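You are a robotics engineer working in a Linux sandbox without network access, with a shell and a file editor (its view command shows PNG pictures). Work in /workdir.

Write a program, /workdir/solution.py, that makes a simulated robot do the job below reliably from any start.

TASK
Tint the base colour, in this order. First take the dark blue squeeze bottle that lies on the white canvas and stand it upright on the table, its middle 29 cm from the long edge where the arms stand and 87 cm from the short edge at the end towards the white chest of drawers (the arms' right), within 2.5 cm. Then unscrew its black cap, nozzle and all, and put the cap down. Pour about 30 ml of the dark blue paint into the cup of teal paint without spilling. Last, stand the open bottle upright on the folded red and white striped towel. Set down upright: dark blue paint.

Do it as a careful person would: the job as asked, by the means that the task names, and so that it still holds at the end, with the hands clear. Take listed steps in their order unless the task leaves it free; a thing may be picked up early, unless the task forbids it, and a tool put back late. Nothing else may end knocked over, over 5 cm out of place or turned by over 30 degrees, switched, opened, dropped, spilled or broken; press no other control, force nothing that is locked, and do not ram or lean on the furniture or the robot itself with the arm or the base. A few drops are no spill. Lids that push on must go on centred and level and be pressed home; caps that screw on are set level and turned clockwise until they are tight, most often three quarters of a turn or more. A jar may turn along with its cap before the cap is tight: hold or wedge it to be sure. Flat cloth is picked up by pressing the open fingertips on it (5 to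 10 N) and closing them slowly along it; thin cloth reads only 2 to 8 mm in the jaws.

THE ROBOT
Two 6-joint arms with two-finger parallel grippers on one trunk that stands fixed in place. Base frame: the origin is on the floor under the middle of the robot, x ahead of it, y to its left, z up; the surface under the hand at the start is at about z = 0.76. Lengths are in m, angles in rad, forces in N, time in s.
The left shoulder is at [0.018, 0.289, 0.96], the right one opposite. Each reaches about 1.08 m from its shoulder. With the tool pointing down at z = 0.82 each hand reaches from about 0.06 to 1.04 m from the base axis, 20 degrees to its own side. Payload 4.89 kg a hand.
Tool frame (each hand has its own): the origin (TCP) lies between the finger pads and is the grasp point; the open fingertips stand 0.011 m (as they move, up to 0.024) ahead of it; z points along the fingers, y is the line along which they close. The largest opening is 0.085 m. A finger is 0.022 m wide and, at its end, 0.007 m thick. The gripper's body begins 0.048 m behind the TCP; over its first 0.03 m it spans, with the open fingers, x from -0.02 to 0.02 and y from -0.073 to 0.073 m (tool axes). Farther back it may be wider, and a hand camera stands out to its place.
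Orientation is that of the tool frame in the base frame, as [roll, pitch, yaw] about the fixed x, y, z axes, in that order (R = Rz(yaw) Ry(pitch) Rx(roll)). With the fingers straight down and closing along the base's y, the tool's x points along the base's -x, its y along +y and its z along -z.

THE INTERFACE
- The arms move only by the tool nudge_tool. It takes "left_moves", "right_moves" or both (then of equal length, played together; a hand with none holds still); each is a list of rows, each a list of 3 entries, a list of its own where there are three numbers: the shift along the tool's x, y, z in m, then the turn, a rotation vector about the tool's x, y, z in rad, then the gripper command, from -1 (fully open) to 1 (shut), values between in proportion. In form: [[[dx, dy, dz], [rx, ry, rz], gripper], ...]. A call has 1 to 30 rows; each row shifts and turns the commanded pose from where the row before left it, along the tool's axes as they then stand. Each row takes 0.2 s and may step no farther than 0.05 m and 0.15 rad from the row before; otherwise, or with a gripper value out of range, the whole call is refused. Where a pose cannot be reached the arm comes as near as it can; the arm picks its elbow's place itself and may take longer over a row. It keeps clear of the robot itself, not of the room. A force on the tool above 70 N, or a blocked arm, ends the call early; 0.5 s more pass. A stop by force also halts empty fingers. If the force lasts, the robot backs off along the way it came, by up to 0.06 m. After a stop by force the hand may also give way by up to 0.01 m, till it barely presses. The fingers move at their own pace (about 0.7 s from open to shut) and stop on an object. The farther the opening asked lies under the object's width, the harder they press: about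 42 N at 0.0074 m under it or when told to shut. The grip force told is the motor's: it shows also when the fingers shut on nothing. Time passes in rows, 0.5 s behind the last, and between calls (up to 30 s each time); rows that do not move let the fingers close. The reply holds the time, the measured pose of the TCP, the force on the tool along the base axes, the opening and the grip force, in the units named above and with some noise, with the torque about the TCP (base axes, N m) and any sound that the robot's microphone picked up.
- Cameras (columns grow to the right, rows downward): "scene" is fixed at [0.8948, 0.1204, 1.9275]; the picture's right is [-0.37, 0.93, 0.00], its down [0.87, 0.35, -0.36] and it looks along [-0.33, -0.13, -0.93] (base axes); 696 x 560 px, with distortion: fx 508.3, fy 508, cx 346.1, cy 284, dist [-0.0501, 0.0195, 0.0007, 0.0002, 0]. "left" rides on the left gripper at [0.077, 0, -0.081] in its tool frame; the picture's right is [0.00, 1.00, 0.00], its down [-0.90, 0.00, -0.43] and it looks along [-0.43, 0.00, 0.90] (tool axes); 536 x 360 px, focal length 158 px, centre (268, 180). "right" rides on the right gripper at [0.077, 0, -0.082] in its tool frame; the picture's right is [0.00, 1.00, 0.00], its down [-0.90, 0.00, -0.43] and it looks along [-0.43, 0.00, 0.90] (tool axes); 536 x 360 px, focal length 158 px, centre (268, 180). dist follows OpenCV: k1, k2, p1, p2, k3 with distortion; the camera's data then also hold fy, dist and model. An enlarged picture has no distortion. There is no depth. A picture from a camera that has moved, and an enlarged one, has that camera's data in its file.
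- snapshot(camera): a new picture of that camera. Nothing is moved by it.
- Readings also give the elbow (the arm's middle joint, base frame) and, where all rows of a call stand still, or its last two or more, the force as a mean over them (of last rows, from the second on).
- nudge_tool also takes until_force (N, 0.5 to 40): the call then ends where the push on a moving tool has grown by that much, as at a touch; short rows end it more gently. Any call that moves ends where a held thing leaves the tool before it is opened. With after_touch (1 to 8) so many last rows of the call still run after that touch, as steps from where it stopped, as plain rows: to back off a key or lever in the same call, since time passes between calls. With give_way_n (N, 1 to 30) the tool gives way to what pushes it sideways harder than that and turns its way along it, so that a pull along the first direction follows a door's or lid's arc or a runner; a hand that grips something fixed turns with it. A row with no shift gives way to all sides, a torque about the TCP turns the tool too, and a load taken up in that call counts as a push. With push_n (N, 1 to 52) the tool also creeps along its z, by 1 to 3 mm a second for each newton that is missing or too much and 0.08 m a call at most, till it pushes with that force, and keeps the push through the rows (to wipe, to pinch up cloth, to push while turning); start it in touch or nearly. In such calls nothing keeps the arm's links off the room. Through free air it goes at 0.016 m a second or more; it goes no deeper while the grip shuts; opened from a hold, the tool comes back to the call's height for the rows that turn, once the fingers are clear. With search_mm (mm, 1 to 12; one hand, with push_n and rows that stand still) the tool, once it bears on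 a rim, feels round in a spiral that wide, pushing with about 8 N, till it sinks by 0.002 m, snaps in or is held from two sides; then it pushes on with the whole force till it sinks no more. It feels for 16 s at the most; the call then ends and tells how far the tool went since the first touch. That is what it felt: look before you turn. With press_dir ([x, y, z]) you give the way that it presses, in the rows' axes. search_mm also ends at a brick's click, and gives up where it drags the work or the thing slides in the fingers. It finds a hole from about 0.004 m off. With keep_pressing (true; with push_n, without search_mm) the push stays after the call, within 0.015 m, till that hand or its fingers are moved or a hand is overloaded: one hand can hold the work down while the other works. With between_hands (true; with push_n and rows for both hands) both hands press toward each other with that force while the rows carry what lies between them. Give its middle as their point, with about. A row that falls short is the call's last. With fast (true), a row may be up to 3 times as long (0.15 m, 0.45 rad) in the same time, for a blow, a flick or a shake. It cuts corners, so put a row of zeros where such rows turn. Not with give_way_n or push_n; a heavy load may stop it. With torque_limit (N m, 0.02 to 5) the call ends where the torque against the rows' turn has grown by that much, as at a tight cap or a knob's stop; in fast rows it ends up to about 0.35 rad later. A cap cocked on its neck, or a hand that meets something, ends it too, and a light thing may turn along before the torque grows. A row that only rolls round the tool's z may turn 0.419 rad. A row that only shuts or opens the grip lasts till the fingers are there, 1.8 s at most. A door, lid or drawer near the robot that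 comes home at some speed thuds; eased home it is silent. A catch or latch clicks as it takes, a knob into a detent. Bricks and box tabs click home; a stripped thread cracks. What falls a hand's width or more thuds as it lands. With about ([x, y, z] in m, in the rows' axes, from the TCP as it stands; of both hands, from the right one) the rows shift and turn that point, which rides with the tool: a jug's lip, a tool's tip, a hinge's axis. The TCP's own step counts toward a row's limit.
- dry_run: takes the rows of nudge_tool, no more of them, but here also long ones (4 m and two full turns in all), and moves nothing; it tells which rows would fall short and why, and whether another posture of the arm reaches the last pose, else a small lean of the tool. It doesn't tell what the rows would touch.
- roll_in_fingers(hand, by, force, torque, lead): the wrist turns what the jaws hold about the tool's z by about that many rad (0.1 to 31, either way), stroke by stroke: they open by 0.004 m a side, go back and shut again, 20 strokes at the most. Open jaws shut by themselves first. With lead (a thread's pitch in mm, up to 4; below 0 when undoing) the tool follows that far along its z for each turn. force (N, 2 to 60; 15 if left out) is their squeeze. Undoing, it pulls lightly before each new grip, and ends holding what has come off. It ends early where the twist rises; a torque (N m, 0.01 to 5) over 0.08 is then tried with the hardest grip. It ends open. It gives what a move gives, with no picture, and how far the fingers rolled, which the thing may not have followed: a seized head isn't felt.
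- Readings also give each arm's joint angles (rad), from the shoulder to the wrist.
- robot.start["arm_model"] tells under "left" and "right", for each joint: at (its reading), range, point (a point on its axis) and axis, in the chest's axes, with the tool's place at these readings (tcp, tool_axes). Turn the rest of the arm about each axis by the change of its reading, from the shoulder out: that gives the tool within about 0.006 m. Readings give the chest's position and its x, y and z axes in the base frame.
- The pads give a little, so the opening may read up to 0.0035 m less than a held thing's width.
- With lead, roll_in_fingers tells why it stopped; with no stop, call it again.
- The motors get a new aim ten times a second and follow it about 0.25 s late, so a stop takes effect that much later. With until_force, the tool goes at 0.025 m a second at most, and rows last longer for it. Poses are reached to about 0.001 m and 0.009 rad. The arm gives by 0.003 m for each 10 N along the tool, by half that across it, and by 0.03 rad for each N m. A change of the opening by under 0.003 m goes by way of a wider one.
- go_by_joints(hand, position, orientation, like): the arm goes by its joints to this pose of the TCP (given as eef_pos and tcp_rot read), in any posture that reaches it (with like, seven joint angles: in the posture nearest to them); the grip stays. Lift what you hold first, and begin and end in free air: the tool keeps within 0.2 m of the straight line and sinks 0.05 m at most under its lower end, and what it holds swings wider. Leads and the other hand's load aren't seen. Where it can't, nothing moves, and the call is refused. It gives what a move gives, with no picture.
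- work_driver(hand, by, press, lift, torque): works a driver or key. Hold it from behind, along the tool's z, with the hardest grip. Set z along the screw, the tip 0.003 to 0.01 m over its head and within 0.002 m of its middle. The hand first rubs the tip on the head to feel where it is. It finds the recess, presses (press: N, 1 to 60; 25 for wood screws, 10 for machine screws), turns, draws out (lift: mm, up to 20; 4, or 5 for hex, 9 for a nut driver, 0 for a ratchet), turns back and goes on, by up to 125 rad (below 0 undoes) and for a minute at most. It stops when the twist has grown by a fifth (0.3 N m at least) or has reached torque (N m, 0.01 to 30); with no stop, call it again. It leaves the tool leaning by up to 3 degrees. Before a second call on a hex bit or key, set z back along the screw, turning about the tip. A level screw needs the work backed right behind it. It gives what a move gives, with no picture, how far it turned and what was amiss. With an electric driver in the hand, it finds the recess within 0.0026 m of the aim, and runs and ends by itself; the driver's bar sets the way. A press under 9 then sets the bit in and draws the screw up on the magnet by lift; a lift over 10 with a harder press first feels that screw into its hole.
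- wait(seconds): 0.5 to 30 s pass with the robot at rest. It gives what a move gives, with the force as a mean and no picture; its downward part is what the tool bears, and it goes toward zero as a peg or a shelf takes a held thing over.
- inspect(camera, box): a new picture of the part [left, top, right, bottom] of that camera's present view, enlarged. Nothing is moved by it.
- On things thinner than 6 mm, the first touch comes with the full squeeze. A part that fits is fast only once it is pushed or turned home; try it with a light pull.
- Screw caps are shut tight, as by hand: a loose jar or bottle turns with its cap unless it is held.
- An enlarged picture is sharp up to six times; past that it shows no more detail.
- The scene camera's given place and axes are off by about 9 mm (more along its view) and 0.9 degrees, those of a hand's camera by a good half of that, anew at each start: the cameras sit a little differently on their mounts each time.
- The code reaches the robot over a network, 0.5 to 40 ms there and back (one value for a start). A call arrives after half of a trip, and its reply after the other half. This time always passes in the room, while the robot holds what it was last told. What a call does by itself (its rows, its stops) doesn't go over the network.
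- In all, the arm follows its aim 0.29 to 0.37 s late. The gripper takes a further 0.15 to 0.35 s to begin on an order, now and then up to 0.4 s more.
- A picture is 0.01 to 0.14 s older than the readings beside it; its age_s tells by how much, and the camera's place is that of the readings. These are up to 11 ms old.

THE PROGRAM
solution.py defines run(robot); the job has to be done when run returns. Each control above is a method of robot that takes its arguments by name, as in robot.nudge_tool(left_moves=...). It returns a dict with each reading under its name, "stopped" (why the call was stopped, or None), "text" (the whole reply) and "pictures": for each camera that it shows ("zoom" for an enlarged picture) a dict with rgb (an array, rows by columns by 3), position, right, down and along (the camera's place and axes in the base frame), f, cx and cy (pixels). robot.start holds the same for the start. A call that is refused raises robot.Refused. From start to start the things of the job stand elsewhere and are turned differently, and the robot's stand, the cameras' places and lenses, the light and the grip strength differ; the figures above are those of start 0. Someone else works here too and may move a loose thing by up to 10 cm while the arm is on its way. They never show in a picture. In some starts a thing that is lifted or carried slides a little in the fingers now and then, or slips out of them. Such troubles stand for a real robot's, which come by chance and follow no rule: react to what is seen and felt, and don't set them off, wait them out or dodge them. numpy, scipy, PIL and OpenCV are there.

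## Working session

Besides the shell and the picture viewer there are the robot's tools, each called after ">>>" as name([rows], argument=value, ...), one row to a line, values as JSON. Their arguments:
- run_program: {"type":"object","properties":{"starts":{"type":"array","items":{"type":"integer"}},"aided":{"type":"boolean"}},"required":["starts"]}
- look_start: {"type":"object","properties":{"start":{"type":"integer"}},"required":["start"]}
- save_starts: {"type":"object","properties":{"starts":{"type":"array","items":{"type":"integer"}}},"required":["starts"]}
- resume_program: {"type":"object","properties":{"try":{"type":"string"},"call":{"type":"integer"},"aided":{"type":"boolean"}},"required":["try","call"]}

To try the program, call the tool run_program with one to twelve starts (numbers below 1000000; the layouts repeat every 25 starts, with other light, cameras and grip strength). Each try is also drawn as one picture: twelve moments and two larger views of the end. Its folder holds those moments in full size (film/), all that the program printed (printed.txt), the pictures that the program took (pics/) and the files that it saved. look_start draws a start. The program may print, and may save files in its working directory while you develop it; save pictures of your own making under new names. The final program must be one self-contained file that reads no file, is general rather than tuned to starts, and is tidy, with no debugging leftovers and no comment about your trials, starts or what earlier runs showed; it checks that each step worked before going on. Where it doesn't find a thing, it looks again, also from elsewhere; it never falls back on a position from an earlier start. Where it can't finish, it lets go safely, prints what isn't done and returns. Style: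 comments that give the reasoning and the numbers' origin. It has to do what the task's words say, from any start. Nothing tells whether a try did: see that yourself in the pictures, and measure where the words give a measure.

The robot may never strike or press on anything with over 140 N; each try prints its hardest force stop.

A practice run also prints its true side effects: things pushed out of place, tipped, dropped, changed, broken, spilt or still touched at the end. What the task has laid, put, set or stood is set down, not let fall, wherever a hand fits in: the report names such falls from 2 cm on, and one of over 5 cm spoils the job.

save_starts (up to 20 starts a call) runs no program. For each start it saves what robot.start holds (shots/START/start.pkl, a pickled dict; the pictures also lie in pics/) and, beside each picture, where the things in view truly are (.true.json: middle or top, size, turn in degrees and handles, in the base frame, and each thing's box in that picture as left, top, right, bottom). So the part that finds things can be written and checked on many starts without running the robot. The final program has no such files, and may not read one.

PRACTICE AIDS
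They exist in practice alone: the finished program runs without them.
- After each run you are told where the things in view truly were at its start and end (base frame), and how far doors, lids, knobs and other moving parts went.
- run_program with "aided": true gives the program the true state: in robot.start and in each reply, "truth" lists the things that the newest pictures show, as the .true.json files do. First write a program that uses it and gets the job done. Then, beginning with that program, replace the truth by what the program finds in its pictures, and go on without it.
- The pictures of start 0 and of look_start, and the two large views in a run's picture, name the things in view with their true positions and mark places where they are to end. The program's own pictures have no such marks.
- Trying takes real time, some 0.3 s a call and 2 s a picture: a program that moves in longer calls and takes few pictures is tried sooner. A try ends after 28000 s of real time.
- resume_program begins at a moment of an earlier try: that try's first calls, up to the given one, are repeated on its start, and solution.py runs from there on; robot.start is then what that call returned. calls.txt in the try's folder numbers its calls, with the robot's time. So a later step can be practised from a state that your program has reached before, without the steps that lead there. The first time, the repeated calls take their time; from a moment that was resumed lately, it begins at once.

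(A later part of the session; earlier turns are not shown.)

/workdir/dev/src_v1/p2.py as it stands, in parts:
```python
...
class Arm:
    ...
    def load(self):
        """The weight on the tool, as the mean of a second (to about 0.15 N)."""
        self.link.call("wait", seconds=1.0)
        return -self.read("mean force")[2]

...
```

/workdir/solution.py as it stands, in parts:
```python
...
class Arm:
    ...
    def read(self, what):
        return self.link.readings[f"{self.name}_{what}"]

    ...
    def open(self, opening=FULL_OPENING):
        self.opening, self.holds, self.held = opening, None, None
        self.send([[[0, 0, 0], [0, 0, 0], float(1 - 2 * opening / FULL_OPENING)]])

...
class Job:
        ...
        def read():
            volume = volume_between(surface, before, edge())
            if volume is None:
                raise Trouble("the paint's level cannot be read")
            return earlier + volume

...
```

View /workdir/dev/v.png

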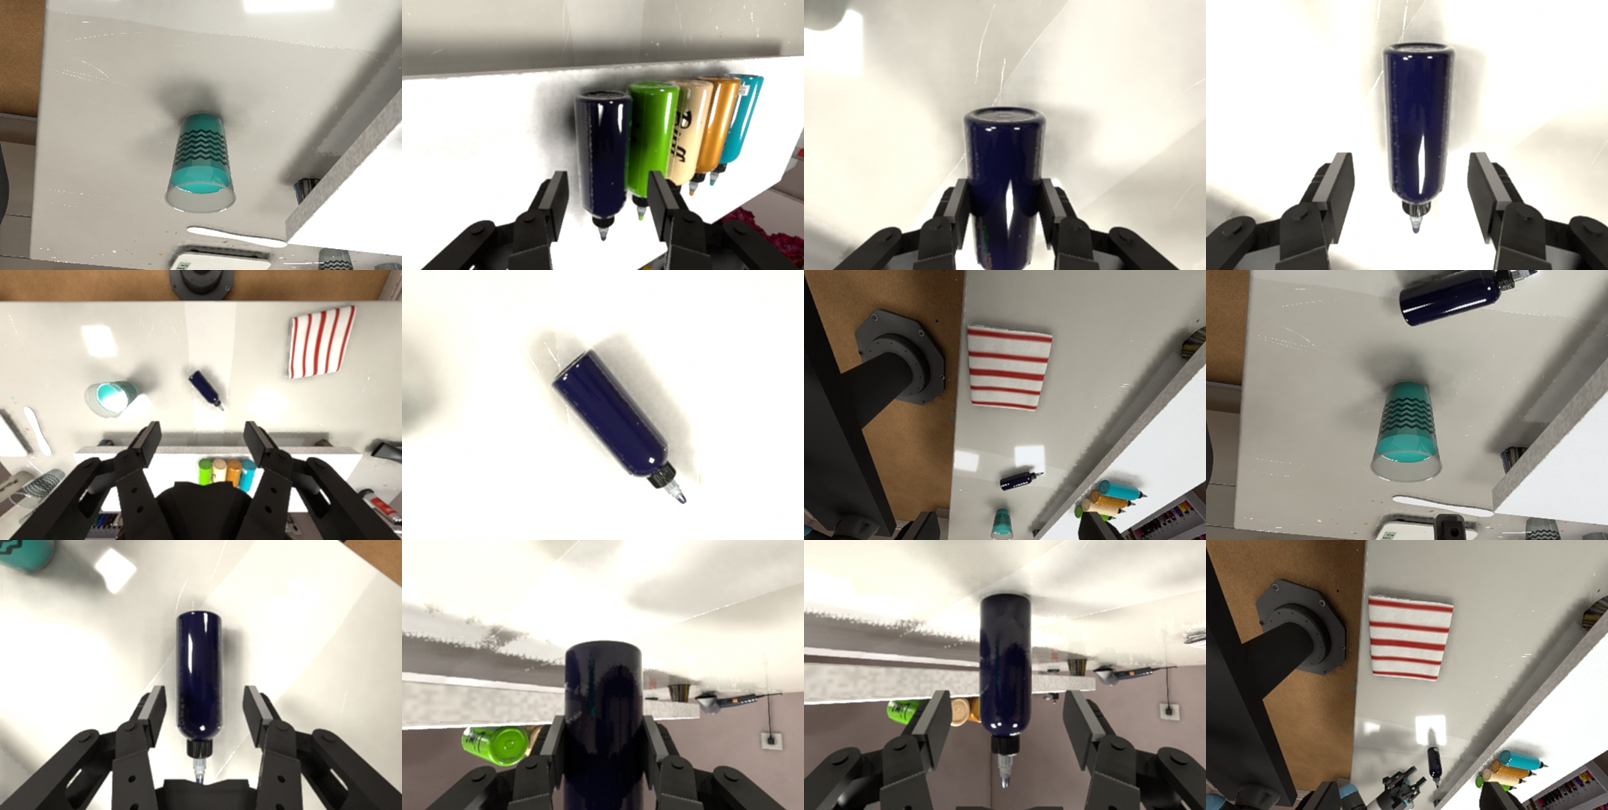

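View /workdir/runs/040_start1075/film.png

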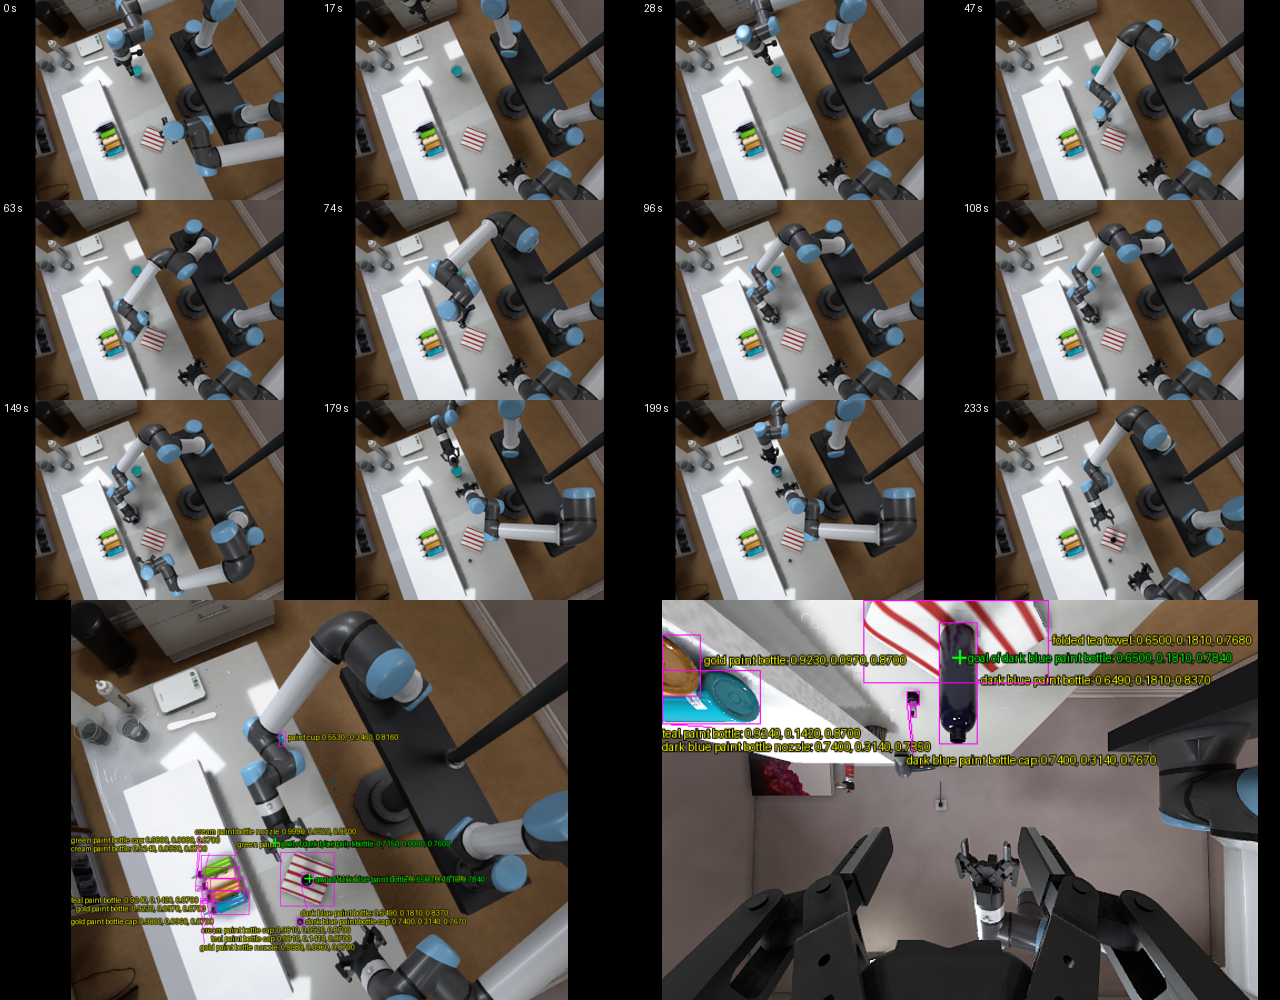

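>>> run_program(starts=[713,714,715,716,717,718,719,720,721,722,723,724], aided=false)

```text
start 713: the program ran to its end; ended at 279 s after 180 calls; force stops 0; side effects: none; picture: runs/041_start713/film.png
truly, at the start (base frame, m): dark blue paint bottle middle [0.826, 0.009, 0.87], turned -92.0 degrees; table middle top [0.655, 0.1, 0.76], turned -90.0 degrees; paint cup middle [0.411, -0.346, 0.816], turned 177.0 degrees; folded tea towel middle [0.459, 0.374, 0.768], turned -140.0 degrees; teal paint bottle middle [0.824, 0.192, 0.87], turned -91.0 degrees; gold paint bottle middle [0.823, 0.147, 0.87], turned -91.0 degrees; cream paint bottle middle [0.824, 0.103, 0.87], turned -91.0 degrees; green paint bottle middle [0.823, 0.059, 0.87], turned -91.0 degrees; teal paint bottle cap middle [0.881, 0.191, 0.87], turned -91.0 degrees; gold paint bottle cap middle [0.88, 0.146, 0.87], turned -91.0 degrees
truly, at the end (base frame, m): dark blue paint bottle middle [0.454, 0.372, 0.837], turned -30.0 degrees; table middle top [0.655, 0.1, 0.76], turned -90.0 degrees; paint cup middle [0.411, -0.346, 0.816], turned 177.0 degrees; folded tea towel middle [0.459, 0.374, 0.768], turned -140.0 degrees; dark blue paint bottle cap middle [0.653, 0.188, 0.773], turned 114.0 degrees; dark blue paint bottle nozzle middle [0.664, 0.174, 0.768], turned to 0.0 degrees (shut 0.0, open 180.0); teal paint bottle middle [0.824, 0.192, 0.87], turned -91.0 degrees; gold paint bottle middle [0.823, 0.147, 0.87], turned -91.0 degrees; cream paint bottle middle [0.824, 0.103, 0.87], turned -91.0 degrees; green paint bottle middle [0.823, 0.059, 0.87], turned -91.0 degrees
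truly, parts that move: white paint scale tare button slides from 0 (shut) to 2 (open) mm: -0 at the start, -0 to -0 on the way, -0 at the end; dark blue paint bottle nozzle turns from 0 (shut) to 180 (open) degrees: 0 at the start, 0 to 0 on the way, 0 at the end; green paint bottle nozzle turns from 0 (shut) to 180 (open) degrees: 0 at the start, 0 to 0 on the way, 0 at the end; cream paint bottle nozzle turns from 0 (shut) to 180 (open) degrees: 0 at the start, 0 to 0 on the way, 0 at the end; gold paint bottle nozzle turns from 0 (shut) to 180 (open) degrees: -0 at the start, -0 to -0 on the way, 0 at the end; teal paint bottle nozzle turns from 0 (shut) to 180 (open) degrees: 0 at the start, 0 to 0 on the way, 0 at the end
The bottle stands at x 0.615, y 0.057: 0.289 m from the long edge and 0.873 m from the short one.
Trouble: the left hand has lost its hold.
Done; about 33 ml were poured.

start 714: the program ran to its end; ended at 344 s after 222 calls; force stops 0; side effects: none; picture: runs/041_start714/film.png
truly, at the start (base frame, m): dark blue paint bottle middle [0.876, 0.01, 0.87], turned -92.0 degrees; table middle top [0.705, 0.1, 0.76], turned -90.0 degrees; paint cup middle [0.484, -0.193, 0.816], turned -141.0 degrees; folded tea towel middle [0.555, 0.475, 0.768], turned -45.0 degrees; teal paint bottle middle [0.874, 0.192, 0.87], turned -91.0 degrees; gold paint bottle middle [0.873, 0.148, 0.87], turned -91.0 degrees; cream paint bottle middle [0.874, 0.103, 0.87], turned -91.0 degrees; teal paint bottle cap middle [0.931, 0.191, 0.87], turned -91.0 degrees; green paint bottle middle [0.873, 0.059, 0.87], turned -91.0 degrees
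truly, at the end (base frame, m): dark blue paint bottle middle [0.554, 0.475, 0.837], turned 115.0 degrees; table middle top [0.705, 0.1, 0.76], turned -90.0 degrees; paint cup middle [0.484, -0.193, 0.816], turned -141.0 degrees; folded tea towel middle [0.555, 0.475, 0.768], turned -45.0 degrees; dark blue paint bottle nozzle middle [0.683, 0.199, 0.768], turned to 0.0 degrees (shut 0.0, open 180.0); dark blue paint bottle cap middle [0.697, 0.188, 0.773], turned -110.0 degrees; stand cup middle [0.838, 0.524, 0.786], turned -80.0 degrees; teal paint bottle middle [0.874, 0.192, 0.87], turned -91.0 degrees; gold paint bottle middle [0.873, 0.148, 0.87], turned -91.0 degrees; cream paint bottle middle [0.874, 0.103, 0.87], turned -91.0 degrees; teal paint bottle cap middle [0.931, 0.191, 0.87], turned -91.0 degrees
truly, parts that move: white paint scale tare button slides from 0 (shut) to 2 (open) mm: -0 at the start, -0 to -0 on the way, -0 at the end; dark blue paint bottle nozzle turns from 0 (shut) to 180 (open) degrees: 0 at the start, 0 to 0 on the way, 0 at the end; green paint bottle nozzle turns from 0 (shut) to 180 (open) degrees: 0 at the start, 0 to 0 on the way, 0 at the end; cream paint bottle nozzle turns from 0 (shut) to 180 (open) degrees: 0 at the start, 0 to 0 on the way, 0 at the end; gold paint bottle nozzle turns from 0 (shut) to 180 (open) degrees: -0 at the start, -0 to -0 on the way, 0 at the end; teal paint bottle nozzle turns from 0 (shut) to 180 (open) degrees: 0 at the start, 0 to 0 on the way, 0 at the end
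Trouble: the right hand has lost its hold.
The bottle stands at x 0.666, y 0.053: 0.290 m from the long edge and 0.870 m from the short one.
Trouble: the left hand has lost its hold.
Done; about 27 ml were poured.

start 715: the program ran to its end; ended at 216 s after 148 calls; force stops 0; side effects: none; picture: runs/041_start715/film.png
truly, at the start (base frame, m): dark blue paint bottle middle [0.926, -0.041, 0.87], turned -92.0 degrees; table middle top [0.755, 0.05, 0.76], turned -90.0 degrees; paint cup middle [0.633, -0.163, 0.816], turned -150.0 degrees; folded tea towel middle [0.68, 0.322, 0.768], turned -70.0 degrees
truly, at the end (base frame, m): dark blue paint bottle middle [0.678, 0.317, 0.837], turned -31.0 degrees; table middle top [0.755, 0.05, 0.76], turned -90.0 degrees; paint cup middle [0.633, -0.163, 0.816], turned -150.0 degrees; folded tea towel middle [0.68, 0.322, 0.768], turned -70.0 degrees; dark blue paint bottle nozzle middle [0.748, 0.19, 0.785], turned to 0.0 degrees (shut 0.0, open 180.0); dark blue paint bottle cap middle [0.748, 0.19, 0.767], turned -31.0 degrees; teal paint bottle middle [0.924, 0.142, 0.87], turned -91.0 degrees; gold paint bottle middle [0.923, 0.097, 0.87], turned -91.0 degrees; cream paint bottle middle [0.924, 0.053, 0.87], turned -91.0 degrees; teal paint bottle cap middle [0.981, 0.141, 0.87], turned -91.0 degrees; green paint bottle middle [0.923, 0.009, 0.87], turned -91.0 degrees; gold paint bottle cap middle [0.98, 0.096, 0.87], turned -91.0 degrees; teal paint bottle nozzle middle [0.999, 0.14, 0.87], turned to 0.0 degrees (shut 0.0, open 180.0); gold paint bottle nozzle middle [0.999, 0.096, 0.87], turned to 0.0 degrees (shut 0.0, open 180.0); cream paint bottle cap middle [0.981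, 0.052, 0.87], turned -91.0 degrees; stand cup middle [0.888, 0.473, 0.786], turned -80.0 degrees
truly, parts that move: white paint scale tare button slides from 0 (shut) to 2 (open) mm: -0 at the start, -0 to -0 on the way, -0 at the end; teal paint bottle nozzle turns from 0 (shut) to 180 (open) degrees: 0 at the start, 0 to 0 on the way, 0 at the end; gold paint bottle nozzle turns from 0 (shut) to 180 (open) degrees: -0 at the start, -0 to -0 on the way, 0 at the end; dark blue paint bottle nozzle turns from 0 (shut) to 180 (open) degrees: 0 at the start, 0 to 0 on the way, 0 at the end; green paint bottle nozzle turns from 0 (shut) to 180 (open) degrees: 0 at the start, 0 to 0 on the way, 0 at the end; cream paint bottle nozzle turns from 0 (shut) to 180 (open) degrees: 0 at the start, 0 to 0 on the way, 0 at the end
The bottle stands at x 0.720, y -0.001: 0.291 m from the long edge and 0.868 m from the short one.
Done; about 30 ml were poured.

start 716: the program ran to its end; ended at 214 s after 138 calls; force stops 0; side effects: none; picture: runs/041_start716/film.png
truly, at the start (base frame, m): dark blue paint bottle middle [0.876, 0.009, 0.87], turned -92.0 degrees; table middle top [0.705, 0.1, 0.76], turned -90.0 degrees; paint cup middle [0.498, -0.357, 0.816], turned -27.0 degrees; folded tea towel middle [0.627, 0.334, 0.768], turned 62.0 degrees; teal paint bottle middle [0.874, 0.192, 0.87], turned -91.0 degrees; gold paint bottle middle [0.873, 0.147, 0.87], turned -91.0 degrees; cream paint bottle middle [0.874, 0.103, 0.87], turned -91.0 degrees; green paint bottle middle [0.873, 0.059, 0.87], turned -91.0 degrees
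truly, at the end (base frame, m): dark blue paint bottle middle [0.625, 0.332, 0.837], turned -99.0 degrees; table middle top [0.705, 0.1, 0.76], turned -90.0 degrees; paint cup middle [0.498, -0.357, 0.816], turned -27.0 degrees; folded tea towel middle [0.627, 0.334, 0.768], turned 62.0 degrees; dark blue paint bottle cap middle [0.694, 0.183, 0.767], turned -68.0 degrees; teal paint bottle middle [0.874, 0.192, 0.87], turned -91.0 degrees; gold paint bottle middle [0.873, 0.147, 0.87], turned -91.0 degrees; cream paint bottle middle [0.874, 0.103, 0.87], turned -91.0 degrees; green paint bottle middle [0.873, 0.059, 0.87], turned -91.0 degrees; teal paint bottle cap middle [0.931, 0.191, 0.87], turned -91.0 degrees; gold paint bottle cap middle [0.93, 0.146, 0.87], turned -91.0 degrees; teal paint bottle nozzle middle [0.949, 0.19, 0.87], turned to 0.0 degrees (shut 0.0, open 180.0); gold paint bottle nozzle middle [0.949, 0.146, 0.87], turned to 0.0 degrees (shut 0.0, open 180.0); cream paint bottle cap middle [0.931, 0.102, 0.87], turned -91.0 degrees; cream paint bottle nozzle middle [0.95, 0.102, 0.87], turned to 0.0 degrees (shut 0.0, open 180.0); green paint bottle cap middle [0.93, 0.058, 0.87], turned -91.0 degrees
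truly, parts that move: white paint scale tare button slides from 0 (shut) to 2 (open) mm: -0 at the start, -0 to -0 on the way, -0 at the end; teal paint bottle nozzle turns from 0 (shut) to 180 (open) degrees: 0 at the start, 0 to 0 on the way, 0 at the end; gold paint bottle nozzle turns from 0 (shut) to 180 (open) degrees: -0 at the start, -0 to -0 on the way, 0 at the end; dark blue paint bottle nozzle turns from 0 (shut) to 180 (open) degrees: 0 at the start, 0 to 0 on the way, 0 at the end; green paint bottle nozzle turns from 0 (shut) to 180 (open) degrees: 0 at the start, 0 to 0 on the way, 0 at the end; cream paint bottle nozzle turns from 0 (shut) to 180 (open) degrees: 0 at the start, 0 to 0 on the way, 0 at the end
The bottle stands at x 0.668, y 0.054: 0.294 m from the long edge and 0.872 m from the short one.
Done; about 28 ml were poured.

start 717: the program ran to its end; ended at 207 s after 144 calls; force stops 0; side effects: none; picture: runs/041_start717/film.png
truly, at the start (base frame, m): dark blue paint bottle middle [0.826, 0.01, 0.87], turned -92.0 degrees; table middle top [0.655, 0.1, 0.76], turned -90.0 degrees; paint cup middle [0.391, -0.293, 0.816], turned -104.0 degrees; folded tea towel middle [0.514, 0.47, 0.768], turned 172.0 degrees
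truly, at the end (base frame, m): dark blue paint bottle middle [0.51, 0.467, 0.837], turned -32.0 degrees; table middle top [0.655, 0.1, 0.76], turned -90.0 degrees; paint cup middle [0.391, -0.293, 0.816], turned -104.0 degrees; folded tea towel middle [0.514, 0.47, 0.768], turned 172.0 degrees; dark blue paint bottle nozzle middle [0.645, 0.179, 0.785], turned to 0.0 degrees (shut 0.0, open 180.0); dark blue paint bottle cap middle [0.645, 0.179, 0.767], turned -27.0 degrees; teal paint bottle middle [0.824, 0.192, 0.87], turned -91.0 degrees; stand cup middle [0.788, 0.524, 0.786], turned -80.0 degrees; gold paint bottle middle [0.823, 0.148, 0.87], turned -91.0 degrees; cream paint bottle middle [0.824, 0.103, 0.87], turned -91.0 degrees; teal paint bottle cap middle [0.881, 0.191, 0.87], turned -91.0 degrees; teal paint bottle nozzle middle [0.899, 0.19, 0.87], turned to 0.0 degrees (shut 0.0, open 180.0)
truly, parts that move: white paint scale tare button slides from 0 (shut) to 2 (open) mm: -0 at the start, -0 to -0 on the way, -0 at the end; dark blue paint bottle nozzle turns from 0 (shut) to 180 (open) degrees: 0 at the start, 0 to 0 on the way, 0 at the end; green paint bottle nozzle turns from 0 (shut) to 180 (open) degrees: 0 at the start, 0 to 0 on the way, 0 at the end; cream paint bottle nozzle turns from 0 (shut) to 180 (open) degrees: 0 at the start, 0 to 0 on the way, 0 at the end; gold paint bottle nozzle turns from 0 (shut) to 180 (open) degrees: -0 at the start, -0 to -0 on the way, 0 at the end; teal paint bottle nozzle turns from 0 (shut) to 180 (open) degrees: 0 at the start, 0 to 0 on the way, 0 at the end
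The bottle stands at x 0.617, y 0.055: 0.291 m from the long edge and 0.875 m from the short one.
Done; about 33 ml were poured.

start 718: the program ran to its end; ended at 197 s after 150 calls; force stops 0; side effects: none; picture: runs/041_start718/film.png
truly, at the start (base frame, m): dark blue paint bottle middle [0.926, -0.091, 0.87], turned -92.0 degrees; table middle top [0.755, 0.0, 0.76], turned -90.0 degrees; paint cup middle [0.61, -0.258, 0.816], turned -62.0 degrees; folded tea towel middle [0.532, 0.244, 0.768], turned -146.0 degrees
truly, at the end (base frame, m): dark blue paint bottle middle [0.526, 0.245, 0.837], turned -38.0 degrees; table middle top [0.755, 0.0, 0.76], turned -90.0 degrees; paint cup middle [0.61, -0.258, 0.816], turned -62.0 degrees; folded tea towel middle [0.532, 0.244, 0.768], turned -146.0 degrees; dark blue paint bottle nozzle middle [0.745, 0.086, 0.785], turned to 0.0 degrees (shut 0.0, open 180.0); dark blue paint bottle cap middle [0.745, 0.086, 0.767], turned -17.0 degrees; teal paint bottle middle [0.924, 0.092, 0.87], turned -91.0 degrees; gold paint bottle middle [0.923, 0.047, 0.87], turned -91.0 degrees; cream paint bottle middle [0.924, 0.003, 0.87], turned -91.0 degrees; green paint bottle middle [0.923, -0.041, 0.87], turned -91.0 degrees
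truly, parts that move: dark blue paint bottle nozzle turns from 0 (shut) to 180 (open) degrees: 0 at the start, 0 to 0 on the way, 0 at the end; green paint bottle nozzle turns from 0 (shut) to 180 (open) degrees: 0 at the start, 0 to 0 on the way, 0 at the end; cream paint bottle nozzle turns from 0 (shut) to 180 (open) degrees: 0 at the start, 0 to 0 on the way, 0 at the end; gold paint bottle nozzle turns from 0 (shut) to 180 (open) degrees: -0 at the start, -0 to -0 on the way, 0 at the end; teal paint bottle nozzle turns from 0 (shut) to 180 (open) degrees: 0 at the start, 0 to 0 on the way, 0 at the end
The bottle stands at x 0.716, y -0.046: 0.291 m from the long edge and 0.869 m from the short one.
Done; about 30 ml were poured.

start 719: the program ran to its end; ended at 217 s after 148 calls; force stops 0; side effects: none; picture: runs/041_start719/film.png
truly, at the start (base frame, m): dark blue paint bottle middle [0.826, -0.041, 0.87], turned -92.0 degrees; table middle top [0.655, 0.05, 0.76], turned -90.0 degrees; paint cup middle [0.439, -0.3, 0.816], turned 42.0 degrees; folded tea towel middle [0.491, 0.386, 0.768], turned 129.0 degrees; teal paint bottle middle [0.824, 0.142, 0.87], turned -91.0 degrees; gold paint bottle middle [0.823, 0.097, 0.87], turned -91.0 degrees
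truly, at the end (base frame, m): dark blue paint bottle middle [0.488, 0.385, 0.837], turned -133.0 degrees; table middle top [0.655, 0.05, 0.76], turned -90.0 degrees; paint cup middle [0.439, -0.3, 0.816], turned 42.0 degrees; folded tea towel middle [0.491, 0.386, 0.768], turned 129.0 degrees; dark blue paint bottle nozzle middle [0.646, 0.134, 0.785], turned to 0.0 degrees (shut 0.0, open 180.0); dark blue paint bottle cap middle [0.646, 0.134, 0.767], turned -118.0 degrees; teal paint bottle middle [0.824, 0.142, 0.87], turned -91.0 degrees; gold paint bottle middle [0.823, 0.097, 0.87], turned -91.0 degrees; stand cup middle [0.788, 0.473, 0.786], turned -80.0 degrees; cream paint bottle middle [0.824, 0.053, 0.87], turned -91.0 degrees; teal paint bottle cap middle [0.881, 0.141, 0.87], turned -91.0 degrees
truly, parts that move: white paint scale tare button slides from 0 (shut) to 2 (open) mm: -0 at the start, -0 to -0 on the way, -0 at the end; dark blue paint bottle nozzle turns from 0 (shut) to 180 (open) degrees: 0 at the start, 0 to 0 on the way, 0 at the end; green paint bottle nozzle turns from 0 (shut) to 180 (open) degrees: 0 at the start, 0 to 0 on the way, 0 at the end; cream paint bottle nozzle turns from 0 (shut) to 180 (open) degrees: 0 at the start, 0 to 0 on the way, 0 at the end; gold paint bottle nozzle turns from 0 (shut) to 180 (open) degrees: -0 at the start, -0 to -0 on the way, 0 at the end; teal paint bottle nozzle turns from 0 (shut) to 180 (open) degrees: 0 at the start, 0 to 0 on the way, 0 at the end
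The bottle stands at x 0.619, y 0.004: 0.292 m from the long edge and 0.871 m from the short one.
Done; about 31 ml were poured.

start 720: the program ran to its end; ended at 205 s after 151 calls; force stops 0; side effects: none; picture: runs/041_start720/film.png
truly, at the start (base frame, m): dark blue paint bottle middle [0.876, 0.009, 0.87], turned -92.0 degrees; table middle top [0.705, 0.1, 0.76], turned -90.0 degrees; paint cup middle [0.442, -0.24, 0.816], turned -169.0 degrees; folded tea towel middle [0.522, 0.308, 0.768], turned -57.0 degrees
truly, at the end (base frame, m): dark blue paint bottle middle [0.519, 0.308, 0.837], turned -26.0 degrees; table middle top [0.705, 0.1, 0.76], turned -90.0 degrees; paint cup middle [0.442, -0.24, 0.816], turned -169.0 degrees; folded tea towel middle [0.522, 0.308, 0.768], turned -57.0 degrees; dark blue paint bottle nozzle middle [0.69, 0.178, 0.785], turned to 0.0 degrees (shut 0.0, open 180.0); dark blue paint bottle cap middle [0.69, 0.178, 0.767], turned -20.0 degrees; teal paint bottle middle [0.874, 0.192, 0.87], turned -91.0 degrees; gold paint bottle middle [0.873, 0.147, 0.87], turned -91.0 degrees; cream paint bottle middle [0.874, 0.103, 0.87], turned -91.0 degrees; green paint bottle middle [0.873, 0.059, 0.87], turned -91.0 degrees; teal paint bottle cap middle [0.931, 0.191, 0.87], turned -91.0 degrees; gold paint bottle cap middle [0.93, 0.146, 0.87], turned -91.0 degrees; cream paint bottle cap middle [0.931, 0.102, 0.87], turned -91.0 degrees
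truly, parts that move: white paint scale tare button slides from 0 (shut) to 2 (open) mm: -0 at the start, -0 to -0 on the way, -0 at the end; dark blue paint bottle nozzle turns from 0 (shut) to 180 (open) degrees: 0 at the start, 0 to 0 on the way, 0 at the end; green paint bottle nozzle turns from 0 (shut) to 180 (open) degrees: 0 at the start, 0 to 0 on the way, 0 at the end; cream paint bottle nozzle turns from 0 (shut) to 180 (open) degrees: 0 at the start, 0 to 0 on the way, 0 at the end; gold paint bottle nozzle turns from 0 (shut) to 180 (open) degrees: -0 at the start, -0 to -0 on the way, 0 at the end; teal paint bottle nozzle turns from 0 (shut) to 180 (open) degrees: 0 at the start, 0 to 0 on the way, 0 at the end
The bottle stands at x 0.659, y 0.055: 0.289 m from the long edge and 0.875 m from the short one.
Done; about 33 ml were poured.

start 721: the program ran to its end; ended at 214 s after 144 calls; force stops 0; side effects: none; picture: runs/041_start721/film.png
truly, at the start (base frame, m): dark blue paint bottle middle [0.876, -0.04, 0.87], turned -92.0 degrees; table middle top [0.705, 0.05, 0.76], turned -90.0 degrees; paint cup middle [0.595, -0.326, 0.816], turned 18.0 degrees; folded tea towel middle [0.538, 0.192, 0.768], turned -113.0 degrees
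truly, at the end (base frame, m): dark blue paint bottle middle [0.535, 0.192, 0.837], turned -106.0 degrees; table middle top [0.705, 0.05, 0.76], turned -90.0 degrees; paint cup middle [0.595, -0.326, 0.816], turned 18.0 degrees; folded tea towel middle [0.538, 0.192, 0.768], turned -114.0 degrees; dark blue paint bottle nozzle middle [0.697, 0.135, 0.785], turned to 0.0 degrees (shut 0.0, open 180.0); dark blue paint bottle cap middle [0.697, 0.135, 0.767], turned -85.0 degrees; gold paint bottle middle [0.873, 0.098, 0.87], turned -91.0 degrees; cream paint bottle middle [0.874, 0.053, 0.87], turned -91.0 degrees; teal paint bottle middle [0.874, 0.142, 0.87], turned -91.0 degrees; green paint bottle middle [0.873, 0.009, 0.87], turned -91.0 degrees; gold paint bottle cap middle [0.93, 0.096, 0.87], turned -91.0 degrees; cream paint bottle cap middle [0.931, 0.052, 0.87], turned -91.0 degrees; teal paint bottle cap middle [0.931, 0.141, 0.87], turned -91.0 degrees; green paint bottle cap middle [0.93, 0.008, 0.87], turned -91.0 degrees; gold paint bottle nozzle middle [0.948, 0.096, 0.87], turned to 0.0 degrees (shut 0.0, open 180.0); cream paint bottle nozzle middle [0.95, 0.052, 0.87], turned to 0.0 degrees (shut 0.0, open 180.0)
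truly, parts that move: white paint scale tare button slides from 0 (shut) to 2 (open) mm: -0 at the start, -0 to -0 on the way, -0 at the end; teal paint bottle nozzle turns from 0 (shut) to 180 (open) degrees: 0 at the start, 0 to 0 on the way, 0 at the end; dark blue paint bottle nozzle turns from 0 (shut) to 180 (open) degrees: 0 at the start, 0 to 0 on the way, 0 at the end; green paint bottle nozzle turns from 0 (shut) to 180 (open) degrees: 0 at the start, 0 to 0 on the way, 0 at the end; cream paint bottle nozzle turns from 0 (shut) to 180 (open) degrees: 0 at the start, 0 to 0 on the way, 0 at the end; gold paint bottle nozzle turns from 0 (shut) to 180 (open) degrees: -0 at the start, -0 to -0 on the way, 0 at the end
The bottle stands at x 0.666, y 0.003: 0.289 m from the long edge and 0.869 m from the short one.
Done; about 31 ml were poured.

start 722: the program ran to its end; ended at 217 s after 146 calls; force stops 0; side effects: none; picture: runs/041_start722/film.png
truly, at the start (base frame, m): dark blue paint bottle middle [0.926, -0.091, 0.87], turned -92.0 degrees; table middle top [0.755, 0.0, 0.76], turned -90.0 degrees; paint cup middle [0.659, -0.468, 0.816], turned 52.0 degrees; folded tea towel middle [0.552, 0.362, 0.768], turned -8.0 degrees
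truly, at the end (base frame, m): dark blue paint bottle middle [0.557, 0.359, 0.837], turned -27.0 degrees; table middle top [0.755, 0.0, 0.76], turned -90.0 degrees; paint cup middle [0.659, -0.468, 0.816], turned 52.0 degrees; folded tea towel middle [0.552, 0.362, 0.768], turned -8.0 degrees; dark blue paint bottle nozzle middle [0.746, 0.079, 0.785], turned to 0.0 degrees (shut 0.0, open 180.0); dark blue paint bottle cap middle [0.746, 0.079, 0.767], turned -6.0 degrees; teal paint bottle middle [0.924, 0.092, 0.87], turned -91.0 degrees; stand cup middle [0.888, 0.423, 0.786], turned -80.0 degrees; gold paint bottle middle [0.923, 0.047, 0.87], turned -91.0 degrees
truly, parts that move: white paint scale tare button slides from 0 (shut) to 2 (open) mm: -0 at the start, -0 to -0 on the way, -0 at the end; dark blue paint bottle nozzle turns from 0 (shut) to 180 (open) degrees: 0 at the start, 0 to 0 on the way, 0 at the end; green paint bottle nozzle turns from 0 (shut) to 180 (open) degrees: 0 at the start, 0 to 0 on the way, 0 at the end; cream paint bottle nozzle turns from 0 (shut) to 180 (open) degrees: 0 at the start, 0 to 0 on the way, 0 at the end; gold paint bottle nozzle turns from 0 (shut) to 180 (open) degrees: -0 at the start, -0 to -0 on the way, 0 at the end; teal paint bottle nozzle turns from 0 (shut) to 180 (open) degrees: 0 at the start, 0 to 0 on the way, 0 at the end
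The bottle stands at x 0.714, y -0.048: 0.290 m from the long edge and 0.871 m from the short one.
Done; about 29 ml were poured.

start 723: the program ran to its end; ended at 210 s after 143 calls; force stops 0; side effects: none; picture: runs/041_start723/film.png
truly, at the start (base frame, m): dark blue paint bottle middle [0.926, -0.091, 0.87], turned -92.0 degrees; table middle top [0.755, 0.0, 0.76], turned -90.0 degrees; paint cup middle [0.555, -0.418, 0.816], turned 169.0 degrees; folded tea towel middle [0.667, 0.197, 0.768], turned -74.0 degrees
truly, at the end (base frame, m): dark blue paint bottle middle [0.666, 0.197, 0.837], turned -18.0 degrees; table middle top [0.755, 0.0, 0.76], turned -90.0 degrees; paint cup middle [0.555, -0.418, 0.816], turned 169.0 degrees; folded tea towel middle [0.667, 0.197, 0.768], turned -74.0 degrees; dark blue paint bottle nozzle middle [0.626, 0.02, 0.785], turned to 0.0 degrees (shut 0.0, open 180.0); dark blue paint bottle cap middle [0.626, 0.02, 0.767], turned 168.0 degrees; teal paint bottle middle [0.924, 0.092, 0.87], turned -91.0 degrees; gold paint bottle middle [0.923, 0.047, 0.87], turned -91.0 degrees; cream paint bottle middle [0.924, 0.003, 0.87], turned -91.0 degrees; green paint bottle middle [0.923, -0.041, 0.87], turned -91.0 degrees; teal paint bottle cap middle [0.981, 0.091, 0.87], turned -91.0 degrees; gold paint bottle cap middle [0.98, 0.046, 0.87], turned -91.0 degrees; teal paint bottle nozzle middle [0.999, 0.09, 0.87], turned to 0.0 degrees (shut 0.0, open 180.0); cream paint bottle cap middle [0.981, 0.002, 0.87], turned -91.0 degrees; gold paint bottle nozzle middle [0.998, 0.046, 0.87], turned to 0.0 degrees (shut 0.0, open 180.0); green paint bottle cap middle [0.98, -0.042,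 0.87], turned -91.0 degrees
truly, parts that move: white paint scale tare button slides from 0 (shut) to 2 (open) mm: -0 at the start, -0 to -0 on the way, -0 at the end; teal paint bottle nozzle turns from 0 (shut) to 180 (open) degrees: 0 at the start, 0 to 0 on the way, 0 at the end; gold paint bottle nozzle turns from 0 (shut) to 180 (open) degrees: -0 at the start, -0 to -0 on the way, 0 at the end; dark blue paint bottle nozzle turns from 0 (shut) to 180 (open) degrees: 0 at the start, 0 to 0 on the way, 0 at the end; green paint bottle nozzle turns from 0 (shut) to 180 (open) degrees: 0 at the start, 0 to 0 on the way, 0 at the end; cream paint bottle nozzle turns from 0 (shut) to 180 (open) degrees: 0 at the start, 0 to 0 on the way, 0 at the end
The bottle stands at x 0.714, y -0.046: 0.289 m from the long edge and 0.872 m from the short one.
Done; about 30 ml were poured.

start 724: the program ran to its end; ended at 207 s after 143 calls; force stops 0; side effects: none; picture: runs/041_start724/film.png
truly, at the start (base frame, m): dark blue paint bottle middle [0.876, -0.091, 0.87], turned -92.0 degrees; table middle top [0.705, 0.0, 0.76], turned -90.0 degrees; paint cup middle [0.455, -0.393, 0.816], turned -81.0 degrees; folded tea towel middle [0.594, 0.315, 0.768], turned -171.0 degrees; teal paint bottle middle [0.874, 0.092, 0.87], turned -91.0 degrees; gold paint bottle middle [0.873, 0.047, 0.87], turned -91.0 degrees
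truly, at the end (base frame, m): dark blue paint bottle middle [0.594, 0.313, 0.837], turned -39.0 degrees; table middle top [0.705, 0.0, 0.76], turned -90.0 degrees; paint cup middle [0.455, -0.393, 0.816], turned -81.0 degrees; folded tea towel middle [0.594, 0.315, 0.768], turned -171.0 degrees; teal paint bottle middle [0.874, 0.092, 0.87], turned -91.0 degrees; gold paint bottle middle [0.873, 0.047, 0.87], turned -91.0 degrees; cream paint bottle middle [0.874, 0.003, 0.87], turned -91.0 degrees; teal paint bottle cap middle [0.931, 0.091, 0.87], turned -91.0 degrees; stand cup middle [0.838, 0.423, 0.786], turned -80.0 degrees; green paint bottle middle [0.873, -0.041, 0.87], turned -91.0 degrees; teal paint bottle nozzle middle [0.949, 0.09, 0.87], turned to 0.0 degrees (shut 0.0, open 180.0); gold paint bottle cap middle [0.93, 0.046, 0.87], turned -91.0 degrees; gold paint bottle nozzle middle [0.948, 0.046, 0.87], turned to 0.0 degrees (shut 0.0, open 180.0); cream paint bottle cap middle [0.931, 0.002, 0.87], turned -91.0 degrees; cream paint bottle nozzle middle [0.949, 0.002, 0.87], turned to 0.0 degrees (shut 0.0, open 180.0); green paint bottle cap middle [0.93, -0.042, 0.87], turned -91.0 degrees
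truly, parts that move: white paint scale tare button slides from 0 (shut) to 2 (open) mm: -0 at the start, -0 to -0 on the way, -0 at the end; dark blue paint bottle nozzle turns from 0 (shut) to 180 (open) degrees: 0 at the start, 0 to 0 on the way, 0 at the end; green paint bottle nozzle turns from 0 (shut) to 180 (open) degrees: 0 at the start, 0 to 0 on the way, 0 at the end; cream paint bottle nozzle turns from 0 (shut) to 180 (open) degrees: 0 at the start, 0 to 0 on the way, 0 at the end; gold paint bottle nozzle turns from 0 (shut) to 180 (open) degrees: -0 at the start, -0 to -0 on the way, 0 at the end; teal paint bottle nozzle turns from 0 (shut) to 180 (open) degrees: 0 at the start, 0 to 0 on the way, 0 at the end
The bottle stands at x 0.666, y -0.047: 0.289 m from the long edge and 0.871 m from the short one.
Done; about 30 ml were poured.
```

View /workdir/runs/041_start724/film.png

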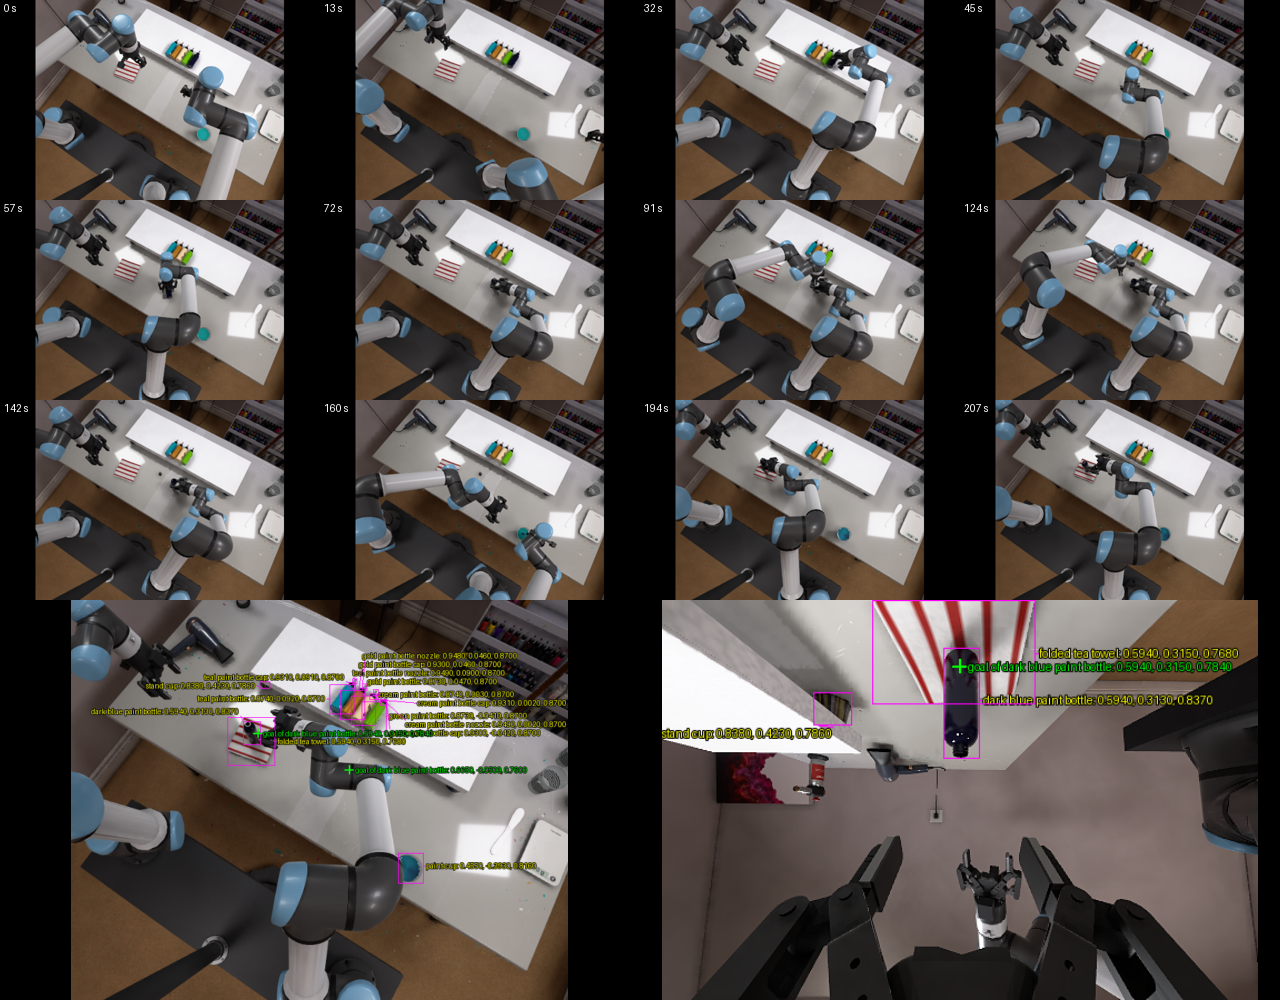

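View /workdir/runs/041_start714/film.png

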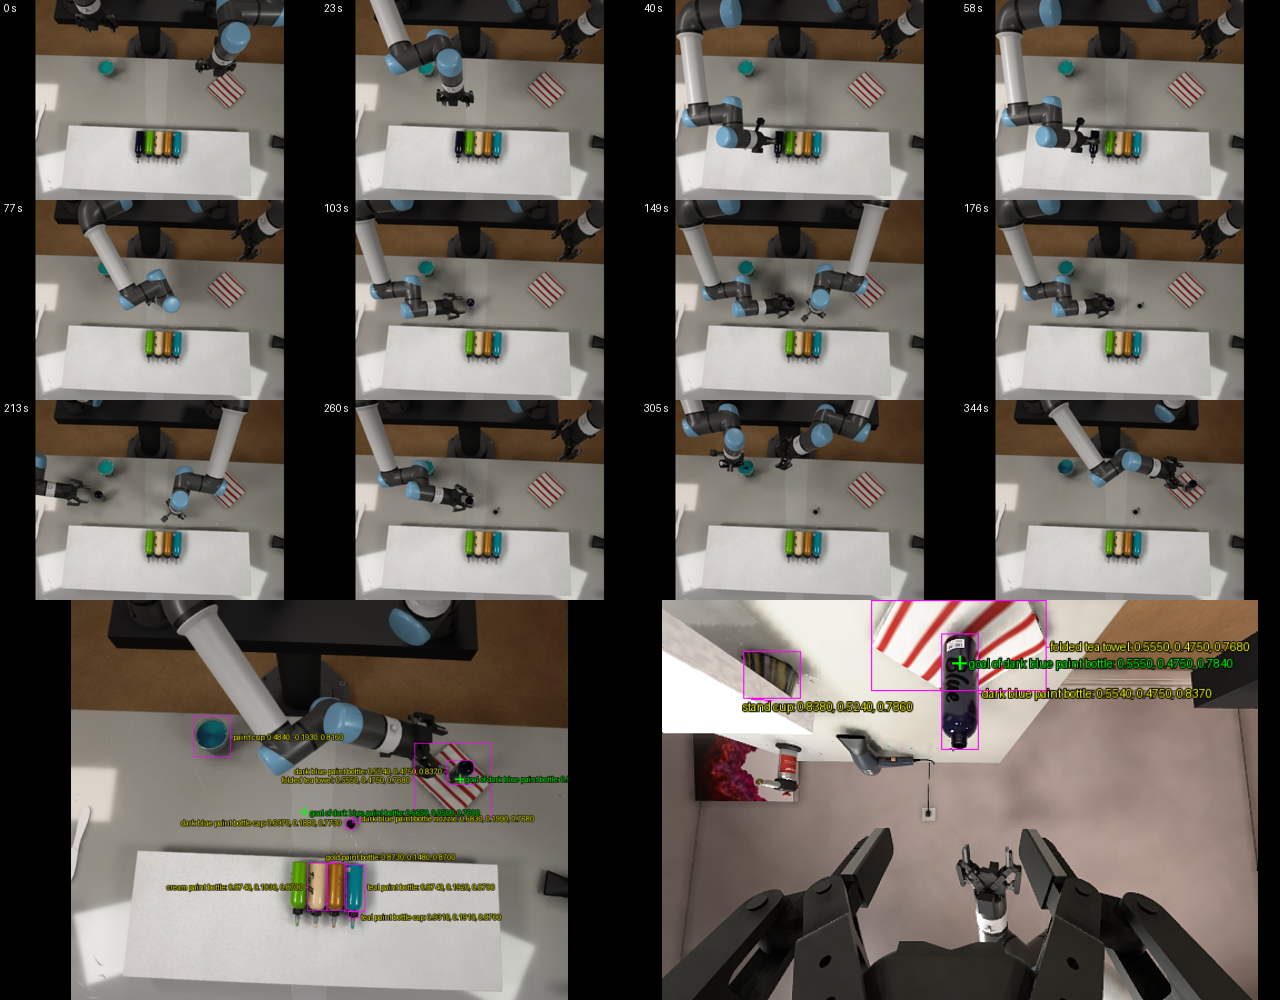

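```bash
cd /workdir; cmp solution.py dev/solution_v7.py && cmp solution.py runs/041_start724/solution.py && echo "same as tested"; grep -nE "open\(['\"]|truth|pickle|imwrite|\bstart [0-9]|trial|debug|TODO" solution.py; grep -n "^import\|^from" solution.py; python3 - <<'E'
import glob,re,json,numpy as np
for d in sorted(glob.glob('runs/04[01]_start*')):
    n=int(d.split('start')[-1]); m=None
    for f in glob.glob(f'shots/{n%25}/pics/*.true.json')+glob.glob(f'shots/{1000+n%25}/pics/*.true.json'):
        for t in json.load(open(f))['things']:
            if t['name']=='table middle': m=np.array(t['top'][:2])-(0.04,0.05)
    p=open(d+'/printed.txt').read(); x,y=map(float,re.search(r'x (\S+), y (\S+):',p).groups())
    print(n,'mark off mm',round(1000*np.hypot(x-m[0],y-m[1])),re.search(r'about (\d+)',p).group(1),'ml',re.findall(r'Trouble: (.*)',p))
E
```

```text
same as tested
8:from collections import namedtuple
9:from copy import copy
10:from itertools import product
12:import cv2
13:import numpy as np
14:from scipy.ndimage import gaussian_filter1d, map_coordinates, maximum_filter1d
15:from scipy.spatial.transform import Rotation
1002 mark off mm 7 29 ml ['the bottle is not where it was put.']
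1006 mark off mm 6 29 ml []
1009 mark off mm 3 31 ml []
1012 mark off mm 6 27 ml []
1016 mark off mm 6 28 ml []
1062 mark off mm 9 29 ml []
1075 mark off mm 10 28 ml ['the right hand has lost its hold.']
609 mark off mm 2 32 ml []
713 mark off mm 7 33 ml ['the left hand has lost its hold.']
714 mark off mm 3 27 ml ['the right hand has lost its hold.', 'the left hand has lost its hold.']
715 mark off mm 5 30 ml []
716 mark off mm 5 28 ml []
717 mark off mm 5 33 ml []
718 mark off mm 4 30 ml []
719 mark off mm 6 31 ml []
720 mark off mm 8 33 ml []
721 mark off mm 3 31 ml []
722 mark off mm 2 29 ml []
723 mark off mm 4 30 ml []
724 mark off mm 3 30 ml []
```

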